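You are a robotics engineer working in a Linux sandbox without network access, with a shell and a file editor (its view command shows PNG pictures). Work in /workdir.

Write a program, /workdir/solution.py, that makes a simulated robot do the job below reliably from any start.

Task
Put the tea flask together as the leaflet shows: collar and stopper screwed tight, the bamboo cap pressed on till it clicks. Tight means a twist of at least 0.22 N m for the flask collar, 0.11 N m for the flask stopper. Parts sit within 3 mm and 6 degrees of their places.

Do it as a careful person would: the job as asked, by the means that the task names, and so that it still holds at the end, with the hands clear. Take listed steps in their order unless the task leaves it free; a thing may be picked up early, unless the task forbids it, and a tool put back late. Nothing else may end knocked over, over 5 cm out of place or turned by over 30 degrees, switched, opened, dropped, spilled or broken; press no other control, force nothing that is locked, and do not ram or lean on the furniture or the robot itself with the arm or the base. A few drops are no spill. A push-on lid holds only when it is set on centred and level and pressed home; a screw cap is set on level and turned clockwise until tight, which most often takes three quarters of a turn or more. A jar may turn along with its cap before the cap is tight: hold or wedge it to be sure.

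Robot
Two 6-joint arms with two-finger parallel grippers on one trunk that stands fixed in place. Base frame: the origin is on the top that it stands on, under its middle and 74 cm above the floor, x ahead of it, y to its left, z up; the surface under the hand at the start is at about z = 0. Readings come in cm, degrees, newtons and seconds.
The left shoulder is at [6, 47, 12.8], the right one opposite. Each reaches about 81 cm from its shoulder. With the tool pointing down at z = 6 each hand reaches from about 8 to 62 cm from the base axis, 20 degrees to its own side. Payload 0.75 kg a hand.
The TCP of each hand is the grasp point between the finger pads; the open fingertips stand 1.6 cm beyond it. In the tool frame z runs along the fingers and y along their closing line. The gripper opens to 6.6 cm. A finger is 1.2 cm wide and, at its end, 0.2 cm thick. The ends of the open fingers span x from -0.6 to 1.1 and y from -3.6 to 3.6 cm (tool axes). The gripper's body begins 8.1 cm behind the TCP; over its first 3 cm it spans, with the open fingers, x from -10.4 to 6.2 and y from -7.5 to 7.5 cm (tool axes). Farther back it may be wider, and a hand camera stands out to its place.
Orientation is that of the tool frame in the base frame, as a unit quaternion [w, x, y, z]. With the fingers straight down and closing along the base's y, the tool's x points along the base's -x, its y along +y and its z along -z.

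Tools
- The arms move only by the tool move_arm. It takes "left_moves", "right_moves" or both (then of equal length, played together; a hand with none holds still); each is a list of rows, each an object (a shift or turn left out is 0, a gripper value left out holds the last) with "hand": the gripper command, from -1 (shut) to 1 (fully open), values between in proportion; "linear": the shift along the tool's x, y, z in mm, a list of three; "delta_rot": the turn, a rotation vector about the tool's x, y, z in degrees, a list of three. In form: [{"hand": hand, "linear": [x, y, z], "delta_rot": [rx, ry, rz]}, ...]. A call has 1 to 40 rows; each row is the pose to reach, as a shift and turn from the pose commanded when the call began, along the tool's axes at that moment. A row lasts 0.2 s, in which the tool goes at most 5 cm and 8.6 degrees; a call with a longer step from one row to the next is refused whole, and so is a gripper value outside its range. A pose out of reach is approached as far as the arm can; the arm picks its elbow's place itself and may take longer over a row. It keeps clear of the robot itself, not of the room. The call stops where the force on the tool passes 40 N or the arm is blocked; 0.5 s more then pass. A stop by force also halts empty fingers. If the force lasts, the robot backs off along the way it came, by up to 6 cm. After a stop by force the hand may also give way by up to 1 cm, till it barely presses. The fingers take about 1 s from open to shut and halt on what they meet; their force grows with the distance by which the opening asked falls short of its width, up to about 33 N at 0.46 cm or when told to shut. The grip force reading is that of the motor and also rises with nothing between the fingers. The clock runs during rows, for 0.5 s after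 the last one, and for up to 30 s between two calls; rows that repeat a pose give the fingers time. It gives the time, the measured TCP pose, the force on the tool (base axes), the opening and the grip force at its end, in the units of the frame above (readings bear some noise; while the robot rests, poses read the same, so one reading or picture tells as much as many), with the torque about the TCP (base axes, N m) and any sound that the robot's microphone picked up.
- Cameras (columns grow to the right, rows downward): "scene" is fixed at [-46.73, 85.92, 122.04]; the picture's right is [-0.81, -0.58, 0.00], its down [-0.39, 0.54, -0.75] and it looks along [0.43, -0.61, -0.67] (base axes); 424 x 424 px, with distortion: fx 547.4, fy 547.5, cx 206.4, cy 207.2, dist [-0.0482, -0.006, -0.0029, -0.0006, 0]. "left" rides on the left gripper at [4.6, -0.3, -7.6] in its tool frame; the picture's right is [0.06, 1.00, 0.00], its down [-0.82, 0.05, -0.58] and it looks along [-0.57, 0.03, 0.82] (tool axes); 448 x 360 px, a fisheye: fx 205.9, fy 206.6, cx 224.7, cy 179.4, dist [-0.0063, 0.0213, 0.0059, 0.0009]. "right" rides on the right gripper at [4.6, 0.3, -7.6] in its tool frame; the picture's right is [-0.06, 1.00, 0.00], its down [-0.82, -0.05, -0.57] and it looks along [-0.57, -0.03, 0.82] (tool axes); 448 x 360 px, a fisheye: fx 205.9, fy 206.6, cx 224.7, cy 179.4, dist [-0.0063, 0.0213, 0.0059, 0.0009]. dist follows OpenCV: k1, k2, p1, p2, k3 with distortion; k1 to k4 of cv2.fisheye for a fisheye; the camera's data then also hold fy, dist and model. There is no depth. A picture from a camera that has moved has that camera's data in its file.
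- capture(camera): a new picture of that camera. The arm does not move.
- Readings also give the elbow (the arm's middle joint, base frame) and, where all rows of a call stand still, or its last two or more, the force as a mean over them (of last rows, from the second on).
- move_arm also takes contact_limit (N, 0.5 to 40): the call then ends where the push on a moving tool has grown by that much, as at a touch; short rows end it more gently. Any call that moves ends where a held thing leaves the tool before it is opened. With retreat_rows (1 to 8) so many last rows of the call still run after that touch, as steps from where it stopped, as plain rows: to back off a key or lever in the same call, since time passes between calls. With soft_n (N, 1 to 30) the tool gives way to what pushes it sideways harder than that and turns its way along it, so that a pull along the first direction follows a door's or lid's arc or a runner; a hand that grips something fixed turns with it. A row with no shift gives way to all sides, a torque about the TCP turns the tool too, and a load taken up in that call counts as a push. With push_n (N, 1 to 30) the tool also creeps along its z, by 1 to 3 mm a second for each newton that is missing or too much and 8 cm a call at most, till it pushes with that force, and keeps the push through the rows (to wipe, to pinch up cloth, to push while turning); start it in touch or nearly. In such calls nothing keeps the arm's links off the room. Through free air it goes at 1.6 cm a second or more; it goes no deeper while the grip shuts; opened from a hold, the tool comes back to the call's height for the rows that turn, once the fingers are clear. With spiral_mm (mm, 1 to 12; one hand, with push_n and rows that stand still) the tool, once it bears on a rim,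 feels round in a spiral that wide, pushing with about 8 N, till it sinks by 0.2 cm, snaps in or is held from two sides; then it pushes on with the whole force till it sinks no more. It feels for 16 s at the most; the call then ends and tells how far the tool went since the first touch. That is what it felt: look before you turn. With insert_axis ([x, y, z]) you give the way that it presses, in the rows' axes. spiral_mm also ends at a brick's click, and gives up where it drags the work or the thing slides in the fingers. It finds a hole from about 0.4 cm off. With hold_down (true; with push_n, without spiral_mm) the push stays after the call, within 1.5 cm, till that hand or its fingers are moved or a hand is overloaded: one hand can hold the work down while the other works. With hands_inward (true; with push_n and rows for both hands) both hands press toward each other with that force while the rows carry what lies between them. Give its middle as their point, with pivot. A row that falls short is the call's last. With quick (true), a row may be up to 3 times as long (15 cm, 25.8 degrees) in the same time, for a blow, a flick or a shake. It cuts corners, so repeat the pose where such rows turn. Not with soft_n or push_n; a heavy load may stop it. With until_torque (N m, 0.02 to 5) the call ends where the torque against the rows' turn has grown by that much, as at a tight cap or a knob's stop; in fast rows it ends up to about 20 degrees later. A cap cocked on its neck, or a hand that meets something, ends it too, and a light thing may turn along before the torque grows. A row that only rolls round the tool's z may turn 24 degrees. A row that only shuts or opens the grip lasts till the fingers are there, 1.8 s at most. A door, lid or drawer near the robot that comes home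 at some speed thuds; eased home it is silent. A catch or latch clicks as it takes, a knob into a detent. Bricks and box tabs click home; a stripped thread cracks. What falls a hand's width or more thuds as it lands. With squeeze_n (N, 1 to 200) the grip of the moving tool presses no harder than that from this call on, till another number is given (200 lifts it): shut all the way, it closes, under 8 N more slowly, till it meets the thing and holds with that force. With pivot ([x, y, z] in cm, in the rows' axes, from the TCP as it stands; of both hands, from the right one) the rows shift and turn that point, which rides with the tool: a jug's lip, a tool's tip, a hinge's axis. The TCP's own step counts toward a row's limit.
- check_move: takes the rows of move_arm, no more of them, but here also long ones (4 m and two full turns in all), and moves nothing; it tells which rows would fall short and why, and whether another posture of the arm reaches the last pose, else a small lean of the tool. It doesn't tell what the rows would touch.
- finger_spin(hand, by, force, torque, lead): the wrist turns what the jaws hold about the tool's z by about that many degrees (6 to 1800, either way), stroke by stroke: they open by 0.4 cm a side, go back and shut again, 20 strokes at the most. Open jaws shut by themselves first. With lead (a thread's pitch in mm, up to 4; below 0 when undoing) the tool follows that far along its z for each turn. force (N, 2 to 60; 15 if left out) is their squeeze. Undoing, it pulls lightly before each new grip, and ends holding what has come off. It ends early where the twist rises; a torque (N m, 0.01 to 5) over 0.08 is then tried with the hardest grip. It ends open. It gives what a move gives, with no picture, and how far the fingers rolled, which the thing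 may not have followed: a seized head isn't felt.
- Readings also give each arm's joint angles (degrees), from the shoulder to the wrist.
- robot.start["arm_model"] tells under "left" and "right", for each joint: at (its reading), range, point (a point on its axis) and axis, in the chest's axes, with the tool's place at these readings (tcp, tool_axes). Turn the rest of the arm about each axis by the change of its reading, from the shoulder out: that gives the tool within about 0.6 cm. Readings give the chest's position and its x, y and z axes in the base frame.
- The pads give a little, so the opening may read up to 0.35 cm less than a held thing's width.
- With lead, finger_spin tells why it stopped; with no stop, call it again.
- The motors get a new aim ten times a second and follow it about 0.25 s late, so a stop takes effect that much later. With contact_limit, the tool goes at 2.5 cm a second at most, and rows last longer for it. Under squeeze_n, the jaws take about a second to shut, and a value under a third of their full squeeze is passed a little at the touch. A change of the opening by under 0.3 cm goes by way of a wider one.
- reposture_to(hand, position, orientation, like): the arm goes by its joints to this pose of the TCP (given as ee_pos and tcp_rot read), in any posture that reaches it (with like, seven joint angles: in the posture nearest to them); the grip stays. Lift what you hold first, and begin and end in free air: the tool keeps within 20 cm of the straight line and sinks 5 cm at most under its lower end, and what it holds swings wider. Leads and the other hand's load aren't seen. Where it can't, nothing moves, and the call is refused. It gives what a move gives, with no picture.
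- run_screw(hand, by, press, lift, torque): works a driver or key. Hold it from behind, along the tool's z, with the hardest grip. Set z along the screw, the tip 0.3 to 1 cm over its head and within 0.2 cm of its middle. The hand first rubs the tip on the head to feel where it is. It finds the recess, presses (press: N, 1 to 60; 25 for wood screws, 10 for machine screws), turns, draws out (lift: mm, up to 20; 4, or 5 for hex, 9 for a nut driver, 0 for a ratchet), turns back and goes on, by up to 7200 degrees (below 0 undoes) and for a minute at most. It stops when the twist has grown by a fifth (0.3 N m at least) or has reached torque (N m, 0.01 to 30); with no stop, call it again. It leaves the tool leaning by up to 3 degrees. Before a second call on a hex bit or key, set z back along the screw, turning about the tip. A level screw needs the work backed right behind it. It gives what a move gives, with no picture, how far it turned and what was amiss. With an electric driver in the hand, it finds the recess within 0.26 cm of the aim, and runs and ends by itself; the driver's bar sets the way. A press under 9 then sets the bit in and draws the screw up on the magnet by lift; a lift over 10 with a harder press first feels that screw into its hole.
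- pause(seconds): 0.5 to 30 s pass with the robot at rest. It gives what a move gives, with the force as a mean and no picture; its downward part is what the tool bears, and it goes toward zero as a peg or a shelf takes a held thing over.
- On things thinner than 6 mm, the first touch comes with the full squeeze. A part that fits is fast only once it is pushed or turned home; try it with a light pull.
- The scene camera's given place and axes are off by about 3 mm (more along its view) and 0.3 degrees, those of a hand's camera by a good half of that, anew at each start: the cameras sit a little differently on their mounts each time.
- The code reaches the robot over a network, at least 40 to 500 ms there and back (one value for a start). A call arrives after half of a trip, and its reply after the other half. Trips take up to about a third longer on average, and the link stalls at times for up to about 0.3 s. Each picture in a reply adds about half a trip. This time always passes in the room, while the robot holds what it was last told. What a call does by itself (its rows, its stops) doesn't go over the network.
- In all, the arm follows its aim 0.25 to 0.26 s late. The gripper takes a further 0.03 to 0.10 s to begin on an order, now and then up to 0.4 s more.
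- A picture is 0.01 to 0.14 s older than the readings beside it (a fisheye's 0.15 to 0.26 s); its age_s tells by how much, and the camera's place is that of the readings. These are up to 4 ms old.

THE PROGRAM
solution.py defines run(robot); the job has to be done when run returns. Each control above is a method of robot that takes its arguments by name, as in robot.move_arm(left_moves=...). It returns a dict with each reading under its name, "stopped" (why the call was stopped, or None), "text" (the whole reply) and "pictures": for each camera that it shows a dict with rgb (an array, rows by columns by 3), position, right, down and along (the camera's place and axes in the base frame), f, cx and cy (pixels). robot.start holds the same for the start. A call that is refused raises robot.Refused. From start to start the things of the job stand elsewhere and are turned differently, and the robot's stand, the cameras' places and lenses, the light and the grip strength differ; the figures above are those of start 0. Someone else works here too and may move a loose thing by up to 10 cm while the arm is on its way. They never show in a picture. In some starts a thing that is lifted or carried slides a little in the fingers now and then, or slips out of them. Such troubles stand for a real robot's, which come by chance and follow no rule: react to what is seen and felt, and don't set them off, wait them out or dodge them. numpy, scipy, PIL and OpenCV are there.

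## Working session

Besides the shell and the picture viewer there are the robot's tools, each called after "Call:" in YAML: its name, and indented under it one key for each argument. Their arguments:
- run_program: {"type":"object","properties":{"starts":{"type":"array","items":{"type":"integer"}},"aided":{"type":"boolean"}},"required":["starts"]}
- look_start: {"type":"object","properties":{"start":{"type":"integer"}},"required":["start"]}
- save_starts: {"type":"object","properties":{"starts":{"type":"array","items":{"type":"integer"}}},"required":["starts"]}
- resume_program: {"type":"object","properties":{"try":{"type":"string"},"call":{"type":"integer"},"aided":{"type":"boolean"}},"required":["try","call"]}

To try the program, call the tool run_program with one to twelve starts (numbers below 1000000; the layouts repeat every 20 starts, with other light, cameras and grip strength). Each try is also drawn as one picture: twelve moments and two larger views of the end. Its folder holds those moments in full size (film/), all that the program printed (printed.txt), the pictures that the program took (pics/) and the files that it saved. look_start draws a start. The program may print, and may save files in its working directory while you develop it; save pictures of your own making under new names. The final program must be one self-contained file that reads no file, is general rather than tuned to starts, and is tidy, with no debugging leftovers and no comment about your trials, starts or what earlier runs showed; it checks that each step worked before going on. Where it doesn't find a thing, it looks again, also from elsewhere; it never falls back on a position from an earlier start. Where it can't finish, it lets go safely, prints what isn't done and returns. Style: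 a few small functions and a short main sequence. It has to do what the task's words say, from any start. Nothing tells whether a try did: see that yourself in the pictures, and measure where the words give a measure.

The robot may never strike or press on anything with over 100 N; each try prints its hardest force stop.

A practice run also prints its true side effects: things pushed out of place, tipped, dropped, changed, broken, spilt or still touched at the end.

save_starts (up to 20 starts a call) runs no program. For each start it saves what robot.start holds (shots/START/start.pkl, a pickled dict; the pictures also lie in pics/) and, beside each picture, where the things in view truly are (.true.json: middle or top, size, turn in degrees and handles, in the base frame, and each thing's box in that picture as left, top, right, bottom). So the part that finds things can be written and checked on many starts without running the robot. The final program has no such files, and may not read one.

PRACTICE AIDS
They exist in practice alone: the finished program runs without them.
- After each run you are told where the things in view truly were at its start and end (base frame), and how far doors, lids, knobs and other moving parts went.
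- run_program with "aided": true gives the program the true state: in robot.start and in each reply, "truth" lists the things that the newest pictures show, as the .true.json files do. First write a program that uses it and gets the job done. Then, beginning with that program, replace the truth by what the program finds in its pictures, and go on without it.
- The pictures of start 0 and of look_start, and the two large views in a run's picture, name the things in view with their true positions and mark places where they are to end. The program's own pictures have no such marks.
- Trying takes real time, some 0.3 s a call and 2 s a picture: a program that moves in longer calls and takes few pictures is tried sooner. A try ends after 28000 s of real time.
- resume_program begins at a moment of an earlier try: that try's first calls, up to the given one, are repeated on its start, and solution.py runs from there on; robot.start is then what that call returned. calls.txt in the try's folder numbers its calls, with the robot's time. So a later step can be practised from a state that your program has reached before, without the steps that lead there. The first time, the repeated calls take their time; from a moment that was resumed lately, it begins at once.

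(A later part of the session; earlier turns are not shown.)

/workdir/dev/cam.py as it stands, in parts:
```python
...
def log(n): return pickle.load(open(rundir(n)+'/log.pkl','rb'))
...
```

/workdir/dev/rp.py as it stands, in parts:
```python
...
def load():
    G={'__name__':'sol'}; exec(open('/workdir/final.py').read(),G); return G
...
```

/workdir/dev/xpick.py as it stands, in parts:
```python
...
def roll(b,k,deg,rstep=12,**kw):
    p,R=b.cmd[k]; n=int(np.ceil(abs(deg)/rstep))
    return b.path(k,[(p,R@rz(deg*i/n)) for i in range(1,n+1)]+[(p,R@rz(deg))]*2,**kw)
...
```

View /tmp/a.png

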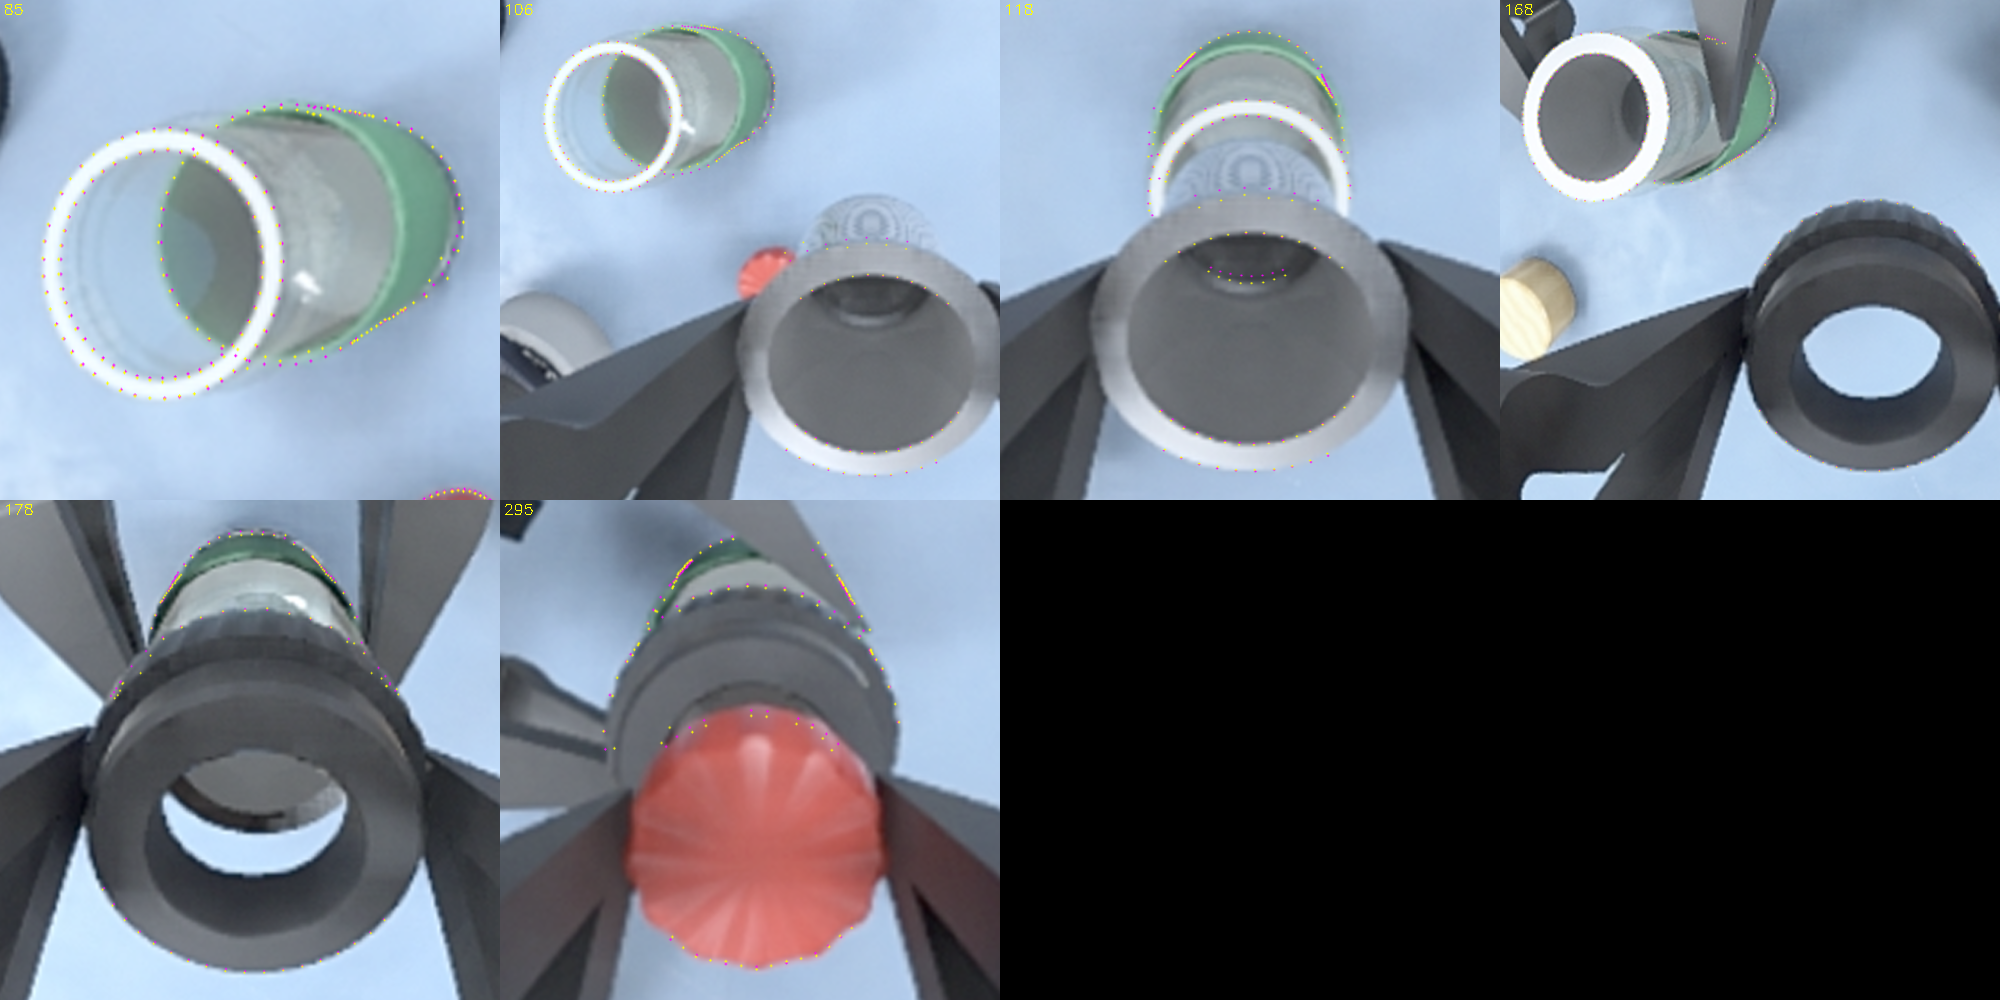

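```bash
cd /workdir/dev; python - <<'E'
from rp import *
G=load(); L=pickle.load(open('../runs/015_start1/log.pkl','rb')); np.set_printoptions(precision=3,suppress=True,linewidth=170)
from scipy.spatial.transform import Rotation
out={'left':[],'right':[]}
for i,e in enumerate(L):
    for k,p in (e['r'].get('pictures') or {}).items():
        if k=='scene': continue
        st=e['state']; T=G['pose'](st[k+'_ee_pos']); T[:3,:3]=Rotation.from_quat(np.roll(st[k+'_tcp_rot'],-1)).as_matrix()
        M=np.linalg.inv(T)@G['camera_pose'](p); out[k].append(np.r_[M[:3,3],G['turn_of'](M)])
for k,x in out.items(): x=np.array(x); print(k,x[0],'\n',np.median(x,0),x[1:].std(0),abs(x[1:]-np.median(x,0)).max(0))
print(L[2]['r'].keys()); print({k:v for k,v in p.items() if k!='rgb'})
E
```

```text
left [  4.725  -0.203  -7.565 -28.03  -26.445  83.684] 
 [  4.553  -0.179  -7.538 -28.081 -26.467  83.729] [0.061 0.072 0.025 0.039 0.052 0.052] [0.189 0.233 0.063 0.094 0.113 0.098]
right [  4.612   0.279  -7.763 -26.712 -28.503  90.356] 
 [  4.646   0.295  -7.753 -26.853 -28.563  90.299] [0.017 0.024 0.014 0.059 0.056 0.042] [0.048 0.062 0.031 0.193 0.119 0.106]
dict_keys(['stopped', 'text', 'time_s', 'left_ee_pos', 'left_tcp_rot', 'left_force', 'left_wrist_torque', 'left_gripper_width', 'left_grasp_force', 'left_joint angles', 'left_elbow', 'right_ee_pos', 'right_tcp_rot', 'right_force', 'right_wrist_torque', 'right_gripper_width', 'right_grasp_force', 'right_joint angles', 'right_elbow', 'chest position', 'chest axes', 'truth', 'pictures'])
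{'position': array([13.46,  3.42, 26.5 ]), 'right': array([-1.   , -0.005, -0.003]), 'down': array([-0.006,  0.792,  0.611]), 'along': array([-0.001,  0.611, -0.792]), 'f': 205.9, 'cx': 224.7, 'cy': 179.4, 'fy': 206.6, 'dist': array([-0.006,  0.021,  0.006,  0.001]), 'model': 'fisheye', 'age_s': 0.251}
```

```bash
cd /workdir/dev; python - <<'E'
from rp import *
G=load(); L=pickle.load(open('../runs/015_start1/log.pkl','rb')); np.set_printoptions(precision=2,suppress=True,linewidth=170)
from scipy.spatial.transform import Rotation
for i,e in enumerate(L):
    for k,p in (e['r'].get('pictures') or {}).items():
        if k!='left': continue
        st=e['state']; T=G['pose'](st[k+'_ee_pos']); T[:3,:3]=Rotation.from_quat(np.roll(st[k+'_tcp_rot'],-1)).as_matrix()
        M=np.linalg.inv(T)@G['camera_pose'](p); print(i,T[:3,:3]@(M[:3,3]-[4.553,-.179,-7.538]),end='; ')
print()
for i in (195,196,197,198,199,200): print(L[i]['r']['right_ee_pos'],L[i]['r']['time_s'])
print(L[0]['r']['left_ee_pos'],L[0]['r']['arm_model']['left']['tcp'])
E
```

```text
0 [-0.17 -0.02  0.03]; 3 [-0.19 -0.02  0.01]; 5 [-0.23  0.19  0.04]; 7 [-0.03  0.22  0.04]; 133 [-0.03 -0.   -0.02]; 140 [-0.04 -0.02 -0.01]; 143 [-0.03 -0.02 -0.05]; 146 [-0.02  0.01 -0.  ]; 149 [-0.05 -0.03 -0.01]; 159 [ 0.   -0.03  0.01]; 168 [-0.03  0.   -0.  ]; 174 [-0.03  0.   -0.  ]; 178 [-0.04  0.   -0.06]; 184 [-0.   -0.    0.01]; 264 [ 0.   -0.03  0.  ]; 363 [-0.01  0.04 -0.03]; 368 [0.02 0.05 0.02]; 371 [0.02 0.05 0.  ]; 374 [ 0.03  0.02 -0.02]; 380 [0.02 0.06 0.01]; 391 [-0.    0.01  0.03]; 397 [-0.02  0.01  0.01]; 415 [-0.01  0.02 -0.02]; 
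[20.55, 3.09, 9.2] 323.3
[20.53, 3.1, 9.21] 324.1
[20.55, 3.15, 9.22] 325.0
[20.54, 3.15, 9.23] 325.8
[20.53, 3.16, 9.23] 326.6
[20.53, 3.17, 9.23] 327.4
[39.71, 46.96, 30.69] [39.71, 46.95, 17.9]
```

```bash
cd /workdir; wc -l src/*.py dev/*.py; cat dev/mk.sh; cat src/a_base.py src/b_see.py
```

```text
  106 src/a_base.py
  159 src/b_see.py
  119 src/c_world.py
  154 src/d_arm.py
  104 src/e_room.py
  237 src/f_job.py
    1 dev/am3.py
   30 dev/ba.py
   31 dev/ba2.py
   39 dev/cam.py
   16 dev/col.py
    5 dev/dz.py
   15 dev/e1.py
   16 dev/e2.py
   14 dev/kin.py
    9 dev/lay.py
   33 dev/pnp0.py
   47 dev/rp.py
    7 dev/sv.py
   18 dev/t1.py
   22 dev/t2.py
   14 dev/t3.py
   19 dev/t4.py
   92 dev/trk.py
   61 dev/wrap.py
   26 dev/x1.py
   34 dev/x2.py
   16 dev/x3.py
    8 dev/x4.py
   21 dev/x5.py
   14 dev/x6.py
   14 dev/x7.py
   92 dev/xlib.py
   29 dev/xpick.py
 1622 total
cd /workdir; cat src/[a-f]_*.py > final.py; if [ "$1" = final ]; then cp final.py solution.py; else cat final.py dev/wrap.py $1 > solution.py; fi; python -c "import solution"
"""Puts the tea flask together: sleeve, basket, collar, stopper and cap, in the leaflet's order.

Lengths are in cm and angles in degrees; poses are 4 x 4 matrices in the base frame. The motors
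misread the hands by some degrees, so every picture refines the arms' calibration together with
the parts' poses, and all goals are given as true poses.
"""
from collections import namedtuple

import cv2
import numpy as np
from numpy.linalg import inv, norm
from scipy import ndimage
from scipy.spatial.transform import Rotation

# tubes: (inner radius, outer radius, bottom, top); hull: radius and height of the lower and upper
# outline; contrast: RGB weights that make the part brighter than the table; grip: height of the
# TCP over the part's bottom; width: opening when gripped; home: its bottom's height on the flask.
Part = namedtuple('Part', 'tubes hull contrast grip width home')
PARTS = {
    'flask': Part([(0, 2.89, .7, .85), (1.87, 2.22, 11.8, 11.92)], (2.9, .7, 2.9, .9),
                  (1, 0, 0), 10., 5.1, 0.),
    'sleeve': Part([(2.75, 2.93, .04, 5.46)], (2.95, 0, 2.95, 5.5),
                   (0, 0, -1), 4.8, 5.75, 1.),
    'basket': Part([(1.67, 1.8, 0, 5.1), (1.67, 2.25, 5.1, 5.18)], (2.25, 5.2, 2.25, 5.2),
                   (1, 0, 0), 5.2, 3.9, 6.8),
    'collar': Part([(2.3, 2.72, .16, 1.65), (1.4, 2.33, 1.65, 2.9)], (2.72, .2, 2.5, 2.4),
                   (-.33, -.33, -.33), 2.3, 5.35, 10.85),
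    'stopper': Part([(0, 1.35, 0, 1.), (0, 1.69, 1., 2.25)], (1.6, .7, 1.69, 2.2),
                    (0, -.5, -.5), 3., 3.2, 12.7),
    'cap': Part([(0, 2.74, .24, 3.29)], (2.74, .2, 2.74, 3.3),
                (1, 0, -1), 2.5, 5.4, 12.5),
}
STEPS = ['sleeve', 'basket', 'collar', 'stopper', 'cap']
REST = {'sleeve': .3, 'basket': 2.2, 'collar': .55, 'stopper': .4, 'cap': .15}  # let go this far above home
TWIST = {'collar': .36, 'stopper': .25}  # N m to be read at the wrist, its own friction included
TRAVEL_Z, HOLD_Z, WORK_ROLL = 20., 8.8, 160
SURVEY = [[(20, 20, 62), (27, 12, -31), (30, 20, -131)], [(14, 14, 150), (34, 24, 0), (22, 32, 100)]]  # x, y, roll
OTHER = {'left': 'right', 'right': 'left'}
SHOULDER = {'left': np.array([6., 47., 12.8]), 'right': np.array([6., -47., 12.8])}


class Trouble(Exception):
    """A step did not work out and has to be tried anew."""


# ---------------------------------------------------------------- geometry

def pose(shift=(0, 0, 0), turn=(0, 0, 0)):
    result = np.eye(4)
    result[:3, :3] = cv2.Rodrigues(np.radians(np.array(turn, float)))[0]
    result[:3, 3] = shift
    return result


def turn_of(matrix):
    return np.degrees(Rotation.from_matrix(matrix[:3, :3]).as_rotvec())


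def apply(matrix, points):
    return points @ matrix[:3, :3].T + matrix[:3, 3]


def ramp(value, zero, one):
    return np.clip((value - zero) / (one - zero), 0, 1)


def grid(xs, ys):
    return np.stack(np.meshgrid(xs, ys, indexing='ij'), -1)


def camera_pose(picture):
    result = pose(picture['position'])
    axes = np.array([picture[key] for key in ('right', 'down', 'along')]).T
    result[:3, :3] = Rotation.from_matrix(axes).as_matrix()
    return result


def height(name):
    return PARTS[name].tubes[-1][3]


def radius(name):
    return max(tube[1] for tube in PARTS[name].tubes)


def joint_axes(model, angles):
    """Direction of, and a point on, each joint's axis at these joint angles."""
    chain, axes = np.eye(4), []
    for axis, point, at, angle in zip(model['axis'], model['point'], model['at'], angles):
        if any(axis):
            axis, point = np.array(axis), np.array(point) + [0, 0, SHOULDER['left'][2]]
            axes.append((chain[:3, :3] @ axis, apply(chain, point)))
            chain = chain @ swing(axis, point, angle - at)
    return axes


def swing(axis, point, angle):
    result = pose(turn=axis * angle)
    result[:3, 3] = point - result[:3, :3] @ point
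    return result


def slack(axes, offsets):
    """What takes a hand from where it is read to where it is, given the joints' offsets."""
    return np.linalg.multi_dot([swing(*axis, offset) for axis, offset in zip(axes, offsets)])


# ---------------------------------------------------------------- pictures

class View:
    """A hand camera's picture, with the arm's readings and a likeness map for each colour."""

    def __init__(self, arm, picture):
        self.side, self.axes, self.lens = arm.side, arm.axes, picture
        self.camera = camera_pose(picture)
        self.rgb = cv2.GaussianBlur(picture['rgb'].astype(np.float32), (0, 0), .7)
        self.open = self.unmasked(inv(self.camera) @ arm.read, arm.width / 2)
        red, green, blue = np.moveaxis(np.log(self.rgb + 12), -1, 0)
        light, warm, lush = (red + green + blue) / 3, red - blue, green - (red + blue) / 2
        bluish = self.open & (light > 4.3) & (abs(lush) < .1)
        bluish &= warm <= np.percentile(warm[bluish], 50)
        light, warm, lush = (c - np.median(c[bluish]) for c in (light, warm, lush))
        plain = ramp(abs(lush), .13, .08)
        self.light, self.warm = light, warm
        self.like = {
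            'table': ramp(warm, .17, .1) * ramp(abs(lush), .07, .04) * ramp(light, -1., -.7),
            'flask': ramp(warm, .08, .16) * ramp(warm, .5, .4) * ramp(light, -.3, -.15) * plain,
            'sleeve': ramp(lush, .1, .2),
            'basket': ramp(warm, .06, .14) * ramp(warm, .55, .45) * ramp(light, -.4, -.2) * plain,
            'collar': ramp(light, -.2, -.4) * ramp(warm + .1 * ramp(light, -.7, -1.), .04, .1) * plain,
            'stopper': ramp(lush, -.1, -.2) * ramp(warm, .45, .7),
            'cap': ramp(warm, .3, .42) * ramp(light, -.6, -.35) * ramp(lush, -.06, -.02),
            'hollow': ramp(light, -.25, -.55),
        }

    def project(self, points):
        """Pixels of points that are given in the camera's frame."""
        lens, off_axis = self.lens, np.hypot(points[..., 0], points[..., 1]) + 1e-9
        angle = np.arctan2(off_axis, points[..., 2])
        bent = angle * np.polyval([*lens['dist'][3::-1], 1], angle * angle) / off_axis
        return points[..., :2] * bent[..., None] * (lens['f'], lens['fy']) + (lens['cx'], lens['cy'])

    def unmasked(self, tool, gap):
        """The pixels that lie within the lens's circle and clear of the fingers."""
        mask = np.zeros(self.rgb.shape[:2], np.uint8)
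        cv2.circle(mask, (int(self.lens['cx']), int(self.lens['cy'])), 222, 1, -1)
        for sign in (1, -1):
            finger = np.array([(-3, -.2, -6), (-1.6, -.2, -2), (-.6, -.2, 1.6), (1.3, -.2, 1.8),
                               (1.9, 1.5, -2), (2.6, 4, -5), (2.6, 9, -7), (-3, 9, -8)])
            finger = (finger + (0, gap, 0)) * (1, sign, 1)
            cv2.fillPoly(mask, [self.project(apply(tool, finger)).astype(np.int32)], 0)
        mask[:3] = mask[290:] = 0
        return mask > 0

    def sample(self, image, pixels):
        """The image's values at these pixels; NaN where the picture shows nothing."""
        pixels = pixels.astype(np.float32)
        image = np.where(self.open, image, np.nan).astype(np.float32)
        return cv2.remap(image, pixels[..., 0], pixels[..., 1], cv2.INTER_LINEAR, borderValue=np.nan)


def match_scores(view, camera, name, places, lift):
    """How well the part, upright at each of the places, explains the picture; how much table is round it."""
    low_r, low_z, top_r, top_z = PARTS[name].hull
    angles = np.radians(np.arange(0, 360, 15))
    spokes = np.c_[np.cos(angles), np.sin(angles)]
    near = (camera[:2, 3] - places) @ spokes.T > low_r
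    hull_r, hull_z = np.where(near, low_r, top_r), np.where(near, low_z, top_z)

    def ring(image, r, z):
        points = np.empty(near.shape + (3,))
        points[..., :2] = places[:, None] + np.asarray(r)[..., None] * spokes
        points[..., 2] = z + lift
        return view.sample(image, view.project(apply(inv(camera), points)))

    def mean(values):
        return np.nan_to_num(values, nan=.25).mean(1)

    like = view.like[name]
    inside, outside = ring(like, hull_r - .35, hull_z), ring(like, hull_r + .5, hull_z)
    score = mean(inside * (1 - outside))
    if name == 'flask':
        rim = ring(view.warm, 2.05, 11.9) - ring(view.warm, 3., 11.9)
        score = .6 * score * mean(ring(like, 1.2, top_z)) + .4 * mean(ramp(rim, .02, .08))
    elif name == 'basket':
        score = mean(inside * (1 - .6 * outside)) * mean(ring(view.like['hollow'], 1.1, top_z))
    elif name != 'sleeve':
        score *= mean(ring(like, top_r - .8, top_z))
    return score, mean(ring(view.like['table'], hull_r + 1., hull_z))


def search(view, camera, name, centre, span, lift=0.):
    """Score and place of the part's best match within span of centre."""
    for step in (.6, .2):
        steps = np.arange(-span, span + .01, step)
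        places = grid(steps, steps).reshape(-1, 2) + centre
        score, table = match_scores(view, camera, name, places, lift)
        if not lift:
            score *= ramp(table, .1, .6)
        best = score > score.max() - .03
        best &= norm(places - places[score.argmax()], axis=1) < 1
        centre, span = places[best].mean(0), .8
    return score.max(), centre


def hidden(points, eye, tubes, margin=.03):
    """Which points the tubes hide from the eye; all in the part's frame."""
    rays = eye - points
    rise = np.where(abs(rays[:, 2]) < 1e-9, 1e-9, rays[:, 2])
    closest = -(points * rays)[:, :2].sum(1) / ((rays[:, :2] ** 2).sum(1) + 1e-12)
    result = np.zeros(len(points), bool)
    for inner, outer, bottom, top in tubes:
        ends = (np.array([[bottom + margin], [top - margin]]) - points[:, 2]) / rise
        enter, leave = np.clip(np.sort(ends, 0), 0, 1)
        at_enter, at_leave, least = (norm((points + t[:, None] * rays)[:, :2], axis=1)
                                     for t in (enter, leave, np.clip(closest, enter, leave)))
        result |= (leave > enter) & (least < outer - margin) & (np.maximum(at_enter, at_leave) > inner + margin)
    return result


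def outline(name, eye):
    """Points of the part's outline as seen from the eye, and the outward direction at each."""
    angles = np.radians(np.arange(0, 360, 7.5))
    spokes = np.c_[np.cos(angles), np.sin(angles), 0 * angles]
    tubes, up = PARTS[name].tubes, np.array([0., 0., 1.])
    if name in ('flask', 'basket'):
        inner, outer, _, top = tubes[1]
        rings = [(outer, top, 1), (inner, top, -1)] + [(tubes[0][1], tubes[0][3], 1)] * (name == 'flask')
        return (np.vstack([r * spokes + z * up for r, z, _ in rings]),
                np.vstack([np.cross(up, spokes) * sign for _, _, sign in rings]) * np.sign(eye[2] - top))
    points, tangents = [], []
    for _, outer, bottom, top in tubes:
        points += [outer * spokes + z * up for z in (bottom, top)]
        tangents += [np.cross(up, spokes)] * 2
        if norm(eye[:2]) > outer:
            for sign in (1, -1):
                angle = np.arctan2(eye[1], eye[0]) + sign * np.arccos(outer / norm(eye[:2]))
                levels = np.arange(bottom + .3, top - .2, .4)[:, None]
                points.append(outer * np.array([np.cos(angle), np.sin(angle), 0]) + levels * up)
                tangents.append(np.ones_like(levels) * up)
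    points, tangents = np.vstack(points), np.vstack(tangents)
    rays = points - eye
    across = np.cross(rays, tangents)
    across *= .06 / (norm(across, axis=1, keepdims=True) + 1e-9)
    solid = [(0,) + tube[1:] for tube in tubes]
    one, other = (hidden(points + sign * across + 3 * rays, eye, solid, 0) for sign in (1, -1))
    return points[one != other], (tangents * np.where(one, -1, 1)[:, None])[one != other]


def find_edges(view, name, to_camera, points, tangents, reach):
    """Looks across the outline for the part's edge: its pixels, their normals, and which were found."""
    pixels = view.project(apply(to_camera, points))
    along = view.project(apply(to_camera, points + .01 * tangents)) - pixels
    normals = along[:, ::-1] * (-1, 1) / (norm(along, axis=1, keepdims=True) + 1e-12)
    steps = np.arange(-reach - 1, reach + 1.01, .25)
    image = view.rgb @ np.float32(PARTS[name].contrast)
    values = view.sample(image, pixels[:, None] + steps[:, None] * normals[:, None])
    drop = np.nan_to_num(ndimage.gaussian_filter1d(values[:, :-4] - values[:, 4:], 1.5), nan=1e3)
    steps, middle = steps[3:-3], drop[:, 1:-1]
    peak = (middle > drop[:, :-2]) & (middle > drop[:, 2:]) & (middle > 3) & (middle < 500)
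    best = np.argmax(peak * np.sqrt(abs(middle)) * np.exp(-.5 * (steps / reach) ** 2), 1)
    before, at, after = (drop[np.arange(len(best)), best + i] for i in range(3))
    offsets = steps[best] + .125 * np.clip((before - after) / (before - 2 * at + after - 1e-9), -1, 1)
    return pixels + offsets[:, None] * normals, normals, peak.any(1) & (drop.max(1) < 500)
```

```bash
cd /workdir; cat src/c_world.py src/d_arm.py
```

```text
# ---------------------------------------------------------------- what is where

class World:
    """A Kalman filter over the arms' joint offsets, the cameras' mounts and the parts' poses."""
    STANDING = (3, 3, .02, .05, .05, 1e-3)
    PLAY = (.05, .05, .05, .12, .12, .12)

    def __init__(self, arms):
        self.arms, self.frames = arms, {}
        names = ['play', *arms, *(side + ' mount' for side in arms), *PARTS]
        self.slot = {name: slice(6 * i, 6 * i + 6) for i, name in enumerate(names)}
        self.forget()

    def forget(self):
        self.state, self.cover = np.zeros(6 * len(self.slot)), np.eye(6 * len(self.slot))
        self.reset('play', self.PLAY)
        for side in self.arms:
            self.reset(side, [2.] * 6)
            self.reset(side + ' mount', [.18] * 6)

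    def reset(self, name, spread):
        slot = self.slot[name]
        self.state[slot] = self.cover[slot] = self.cover[:, slot] = 0
        self.cover[slot, slot] = np.diag(np.square(spread))

    def loosen(self, name, spread):
        self.cover[self.slot[name], self.slot[name]] += np.diag(np.square(spread))

    def put(self, name, carrier, where, spread):
        """Notes a part's pose on its carrier: the table, the flask, or a hand."""
        self.frames[name] = carrier, where
        self.reset(name, spread)

    def stand(self, name, place):
        self.put(name, 'table', pose([*place[:2], 0]), self.STANDING)

    def on(self, carrier):
        return [name for name, frame in self.frames.items() if frame[0] == carrier]

    def nudge(self, name, state):
        return pose(*state[self.slot[name]].reshape(2, 3))

    def locate(self, name, state=None):
        """True pose of a part or of a hand's tool."""
        state = self.state if state is None else state
        if name in self.arms:
            return slack(self.arms[name].axes, state[self.slot[name]]) @ self.arms[name].read
        if name == 'table':
            return np.eye(4)
        carrier, where = self.frames[name]
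        return self.locate(carrier, state) @ where @ self.nudge(name, state)

    def place(self, name):
        return self.locate(name)[:2, 3]

    def lift(self, name):
        return self.frames[name][1][2, 3]

    def top(self, name):
        return max(self.lift(part) + height(part) for part in [name, *self.on(name)])

    def nearer_arm(self, name):
        return 'left' if self.place(name)[1] > 0 else 'right'

    def camera(self, view, state=None):
        state = self.state if state is None else state
        return (slack(view.axes, state[self.slot[view.side]]) @ view.camera
                @ self.nudge(view.side + ' mount', state) @ self.nudge('play', state))

    def solve(self, view, marks, prior, tolerance):
        """One robust Gauss-Newton step towards the marks; returns the state's covariance after it."""
        def misses(state):
            to_camera = inv(self.camera(view, state))
            return np.concatenate([
                ((view.project(apply(to_camera @ self.locate(name, state), points)) - pixels) * normals).sum(1) / blur
                for name, points, pixels, normals, blur in marks])
        miss = misses(self.state)
        slope = np.array([misses(self.state + step) - miss for step in 1e-3 * np.eye(len(prior))]) * 1e3
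        weighted = slope / (1 + (miss / tolerance) ** 2)
        cover = inv(inv(self.cover) + weighted @ slope.T)
        self.state = prior + cover @ weighted @ (slope.T @ (self.state - prior) - miss)
        return cover

    def edge_marks(self, view, names, reach):
        camera, marks = self.camera(view), []
        for name in names:
            where = self.locate(name)
            points, tangents = outline(name, apply(inv(where), camera[:3, 3]))
            seen = np.ones(len(points), bool)
            for other in self.frames.keys() - {name, 'flask'}:
                into = inv(self.locate(other))
                seen &= ~hidden(apply(into @ where, points), apply(into, camera[:3, 3]), PARTS[other].tubes, -.08)
            if seen.sum() > 8:
                points, tangents, to_camera = points[seen], tangents[seen], inv(camera) @ where
                scale = view.lens['f'] / norm(apply(to_camera, points), axis=1).mean()
                pixels, normals, found = find_edges(view, name, to_camera, points, tangents, 1 + reach * scale)
                if found.sum() > 8:
                    marks.append((name, points[found], pixels[found], normals[found], .5 + .04 * scale))
        return marks

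    def refine(self, view, names, sightings=()):
        """Takes a picture in: roughly by where parts were sighted, then by the named parts' edges."""
        self.loosen(view.side, [.04] * 6)
        prior, cover, marks = self.state.copy(), self.cover, []
        for name, place in sightings:
            middle = np.array([[0, 0, PARTS[name].hull[3] / 2]] * 2)
            seen = apply(self.locate(name), middle) + [*(place - self.place(name)), 0]
            marks.append((name, middle, view.project(apply(inv(self.camera(view)), seen)), np.eye(2), 1.5))
        for tolerance in (30, 5, 2) if marks else ():
            self.solve(view, marks, prior, tolerance)
        for reach in (.4, .3, .2, .12, .12):
            marks = self.edge_marks(view, names, reach)
            if marks:
                cover = self.solve(view, marks, prior, 5 * reach)
        self.cover = cover
        self.reset('play', self.PLAY)
        return {mark[0]: len(mark[1]) for mark in marks}


# ---------------------------------------------------------------- arms

def heading(side, place):
    """Direction from a shoulder to a place."""
    x, y = np.asarray(place[:2]) - SHOULDER[side][:2]
    return np.degrees(np.arctan2(y, x))


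def stretch(side, place):
    return norm(np.asarray(place)[..., :2] - SHOULDER[side][:2], axis=-1)


def tool_pose(side, place, z, roll, pitch=0):
    """Fingers down (pitch 0) or level (pitch 90), turned by roll from the arm's heading."""
    return pose([*place[:2], z], (0, 0, heading(side, place) + roll)) @ pose(turn=(0, 180 - pitch, 0))


def roll_of(side, tool):
    yaw = np.degrees(np.arctan2(-tool[0, 1], tool[1, 1]))
    return (yaw - heading(side, tool[:3, 3]) + 180) % 360 - 180


def raised(where, by):
    return pose((0, 0, by)) @ where


def within_reach(side, tool, reach=59.6):
    """The pose, drawn toward the shoulder as far as the arm's length demands."""
    wrist = apply(tool, np.array([0, 0, -20.])) - SHOULDER[side]
    keep = min(1, np.sqrt(max(reach ** 2 - wrist[2] ** 2, 100)) / norm(wrist[:2]))
    return pose([*(wrist[:2] * (keep - 1)), 0]) @ tool


def line(side, start, end, step):
    """Poses from start to end; a hand that points down turns the way that its wrist allows."""
    yaws = [heading(side, tool[:3, 3]) + roll_of(side, tool) for tool in (start, end)]
    spin = np.array([0, 0, (yaws[0] - yaws[1]) * (start[2, 2] < -.7)])
    rest, shift = turn_of(inv(start @ pose(turn=spin)) @ end), end[:3, 3] - start[:3, 3]
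    count = int(max(norm(shift) / step, (norm(spin) + norm(rest)) / 8)) + 1
    return [pose(shift * f) @ start @ pose(turn=spin * f) @ pose(turn=rest * f)
            for f in np.arange(1, count + 1) / count]


class Arm:
    """One arm: its readings, the pose it was last told, and moves to true poses."""

    def __init__(self, robot, side):
        self.robot, self.side, self.world = robot, side, None
        self.lag, self.load, self.heard = np.zeros(6), None, ''
        self.note(robot.start)
        self.command = self.read
        self.mount = inv(self.read) @ camera_pose(robot.start['pictures'][side])

    def note(self, reply):
        self.read = pose(reply[self.side + '_ee_pos'])
        self.read[:3, :3] = Rotation.from_quat(np.roll(reply[self.side + '_tcp_rot'], -1)).as_matrix()
        self.axes = joint_axes(self.robot.start['arm_model'][self.side], reply[self.side + '_joint angles'])
        self.width = reply[self.side + '_gripper_width']
        self.push = reply[self.side + '_force'][2]
        self.twist = reply[self.side + '_wrist_torque'][2]
        self.heard += str(reply.get('heard') or '')
        if reply.get('stopped') or any('out of reach' in key for key in reply):
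            self.command = self.read
        if self.load and self.width < PARTS[self.load].width - 1.5:
            raise Trouble(f'the {self.load} left the fingers')
        if reply.get('stopped'):
            raise Trouble(reply['stopped'])

    @property
    def tool(self):
        return self.world.locate(self.side)

    def view(self):
        picture = self.robot.capture(camera=self.side)['pictures'][self.side]
        self.read = camera_pose(picture) @ inv(self.mount)
        return View(self, picture)

    def send(self, commands, **row):
        for first in range(0, len(commands), 40):
            batch = commands[first:first + 40]
            steps = [inv(self.command) @ command for command in batch]
            rows = [dict(row, linear=(10 * step[:3, 3]).round(3).tolist(), delta_rot=turn_of(step).round(3).tolist())
                    for step in steps]
            reply = self.robot.move_arm(**{self.side + '_moves': rows})
            self.command = batch[-1]
            self.note(reply)

    def aim(self, goal):
        """The command that brings the tool to this true pose."""
        command = self.read @ inv(self.tool) @ goal
        command[:3, :3] = pose(turn=self.lag[3:])[:3, :3] @ command[:3, :3]
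        return within_reach(self.side, pose(self.lag[:3]) @ command)

    def go(self, *goals, step=3.):
        commands = [self.command]
        for goal in goals:
            commands += line(self.side, commands[-1], self.aim(goal), min(step, 2) if self.load else step)
        self.send(commands[1:] + commands[-1:])

    def miss(self, goal):
        return np.r_[goal[:3, 3] - self.tool[:3, 3], turn_of(goal @ inv(self.tool))]

    def learn(self, miss):
        self.lag = np.clip(self.lag + miss, -np.array([2, 2, 3, 4, 4, 4]), [2, 2, 3, 4, 4, 4])

    def settle(self, goal, within=.08):
        """Comes down on the goal, always by the same way so that the joints' friction repeats itself."""
        aside = pose(turn=(0, 0, heading(self.side, goal[:3, 3])))[:3, 1] * .8
        for _ in range(5):
            self.go(pose(aside) @ raised(goal, 2.2), raised(goal, 1.2), goal, step=1.)
            miss = self.miss(goal)
            if norm(miss[:2]) < within and abs(miss[2]) < 3 * within and norm(miss[3:]) < 10 * within:
                return
            self.learn(miss)

    def lower(self, goal, press=7.):
        """Sinks to the goal, or till it bears on something with press newtons; returns what is left."""
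        free, first = self.push, -self.miss(goal)[2]
        left = first
        while left > .12:
            step = min(left, 1.5 if 2.2 < left < first - 2 else .6)
            target = pose([*np.clip(self.miss(goal)[:2], -.15, .15), -step]) @ self.command
            self.send(line(self.side, self.command, within_reach(self.side, target), .5))
            stalled, left = left + self.miss(goal)[2] < step / 2, -self.miss(goal)[2]
            if self.push - free > press * (1 if stalled else 2):
                break
        return left

    def rise(self, z):
        """Goes straight up, with allowance for the sag of a lifting arm."""
        if self.tool[2, 3] < z:
            self.go(raised(self.tool, z + 1 - self.tool[2, 3]), step=1.5)

    def spin(self, angle):
        """Rolls about the tool's z; above zero is clockwise for a hand that points down."""
        count = int(abs(angle) / 20) + 1
        self.send([self.command @ pose(turn=(0, 0, angle * (i + 1) / count)) for i in range(count)])

    def grip(self, shut):
        self.load = None
        self.send([self.command], hand=-1 if shut else 1)

    def reposture(self, goal):
        """Goes by the joints, as is needed between pointing down and level."""
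        goal, level = within_reach(self.side, goal), goal[2, 2] > -.7
        roll = 0 if level else roll_of(self.side, goal) * (1 if self.side == 'left' else -1)
        like = [abs(heading(self.side, goal[:3, 3])), -10, 0, 130 if level else 100, 0, -45 if level else 90, roll]
        orientation = np.roll(Rotation.from_matrix(goal[:3, :3]).as_quat(), 1)
        reply = self.robot.reposture_to(hand=self.side, position=goal[:3, 3].tolist(),
                                        orientation=orientation.tolist(), like=[float(q) for q in like])
        self.command, self.lag = goal, np.zeros(6)
        self.note(reply)
```

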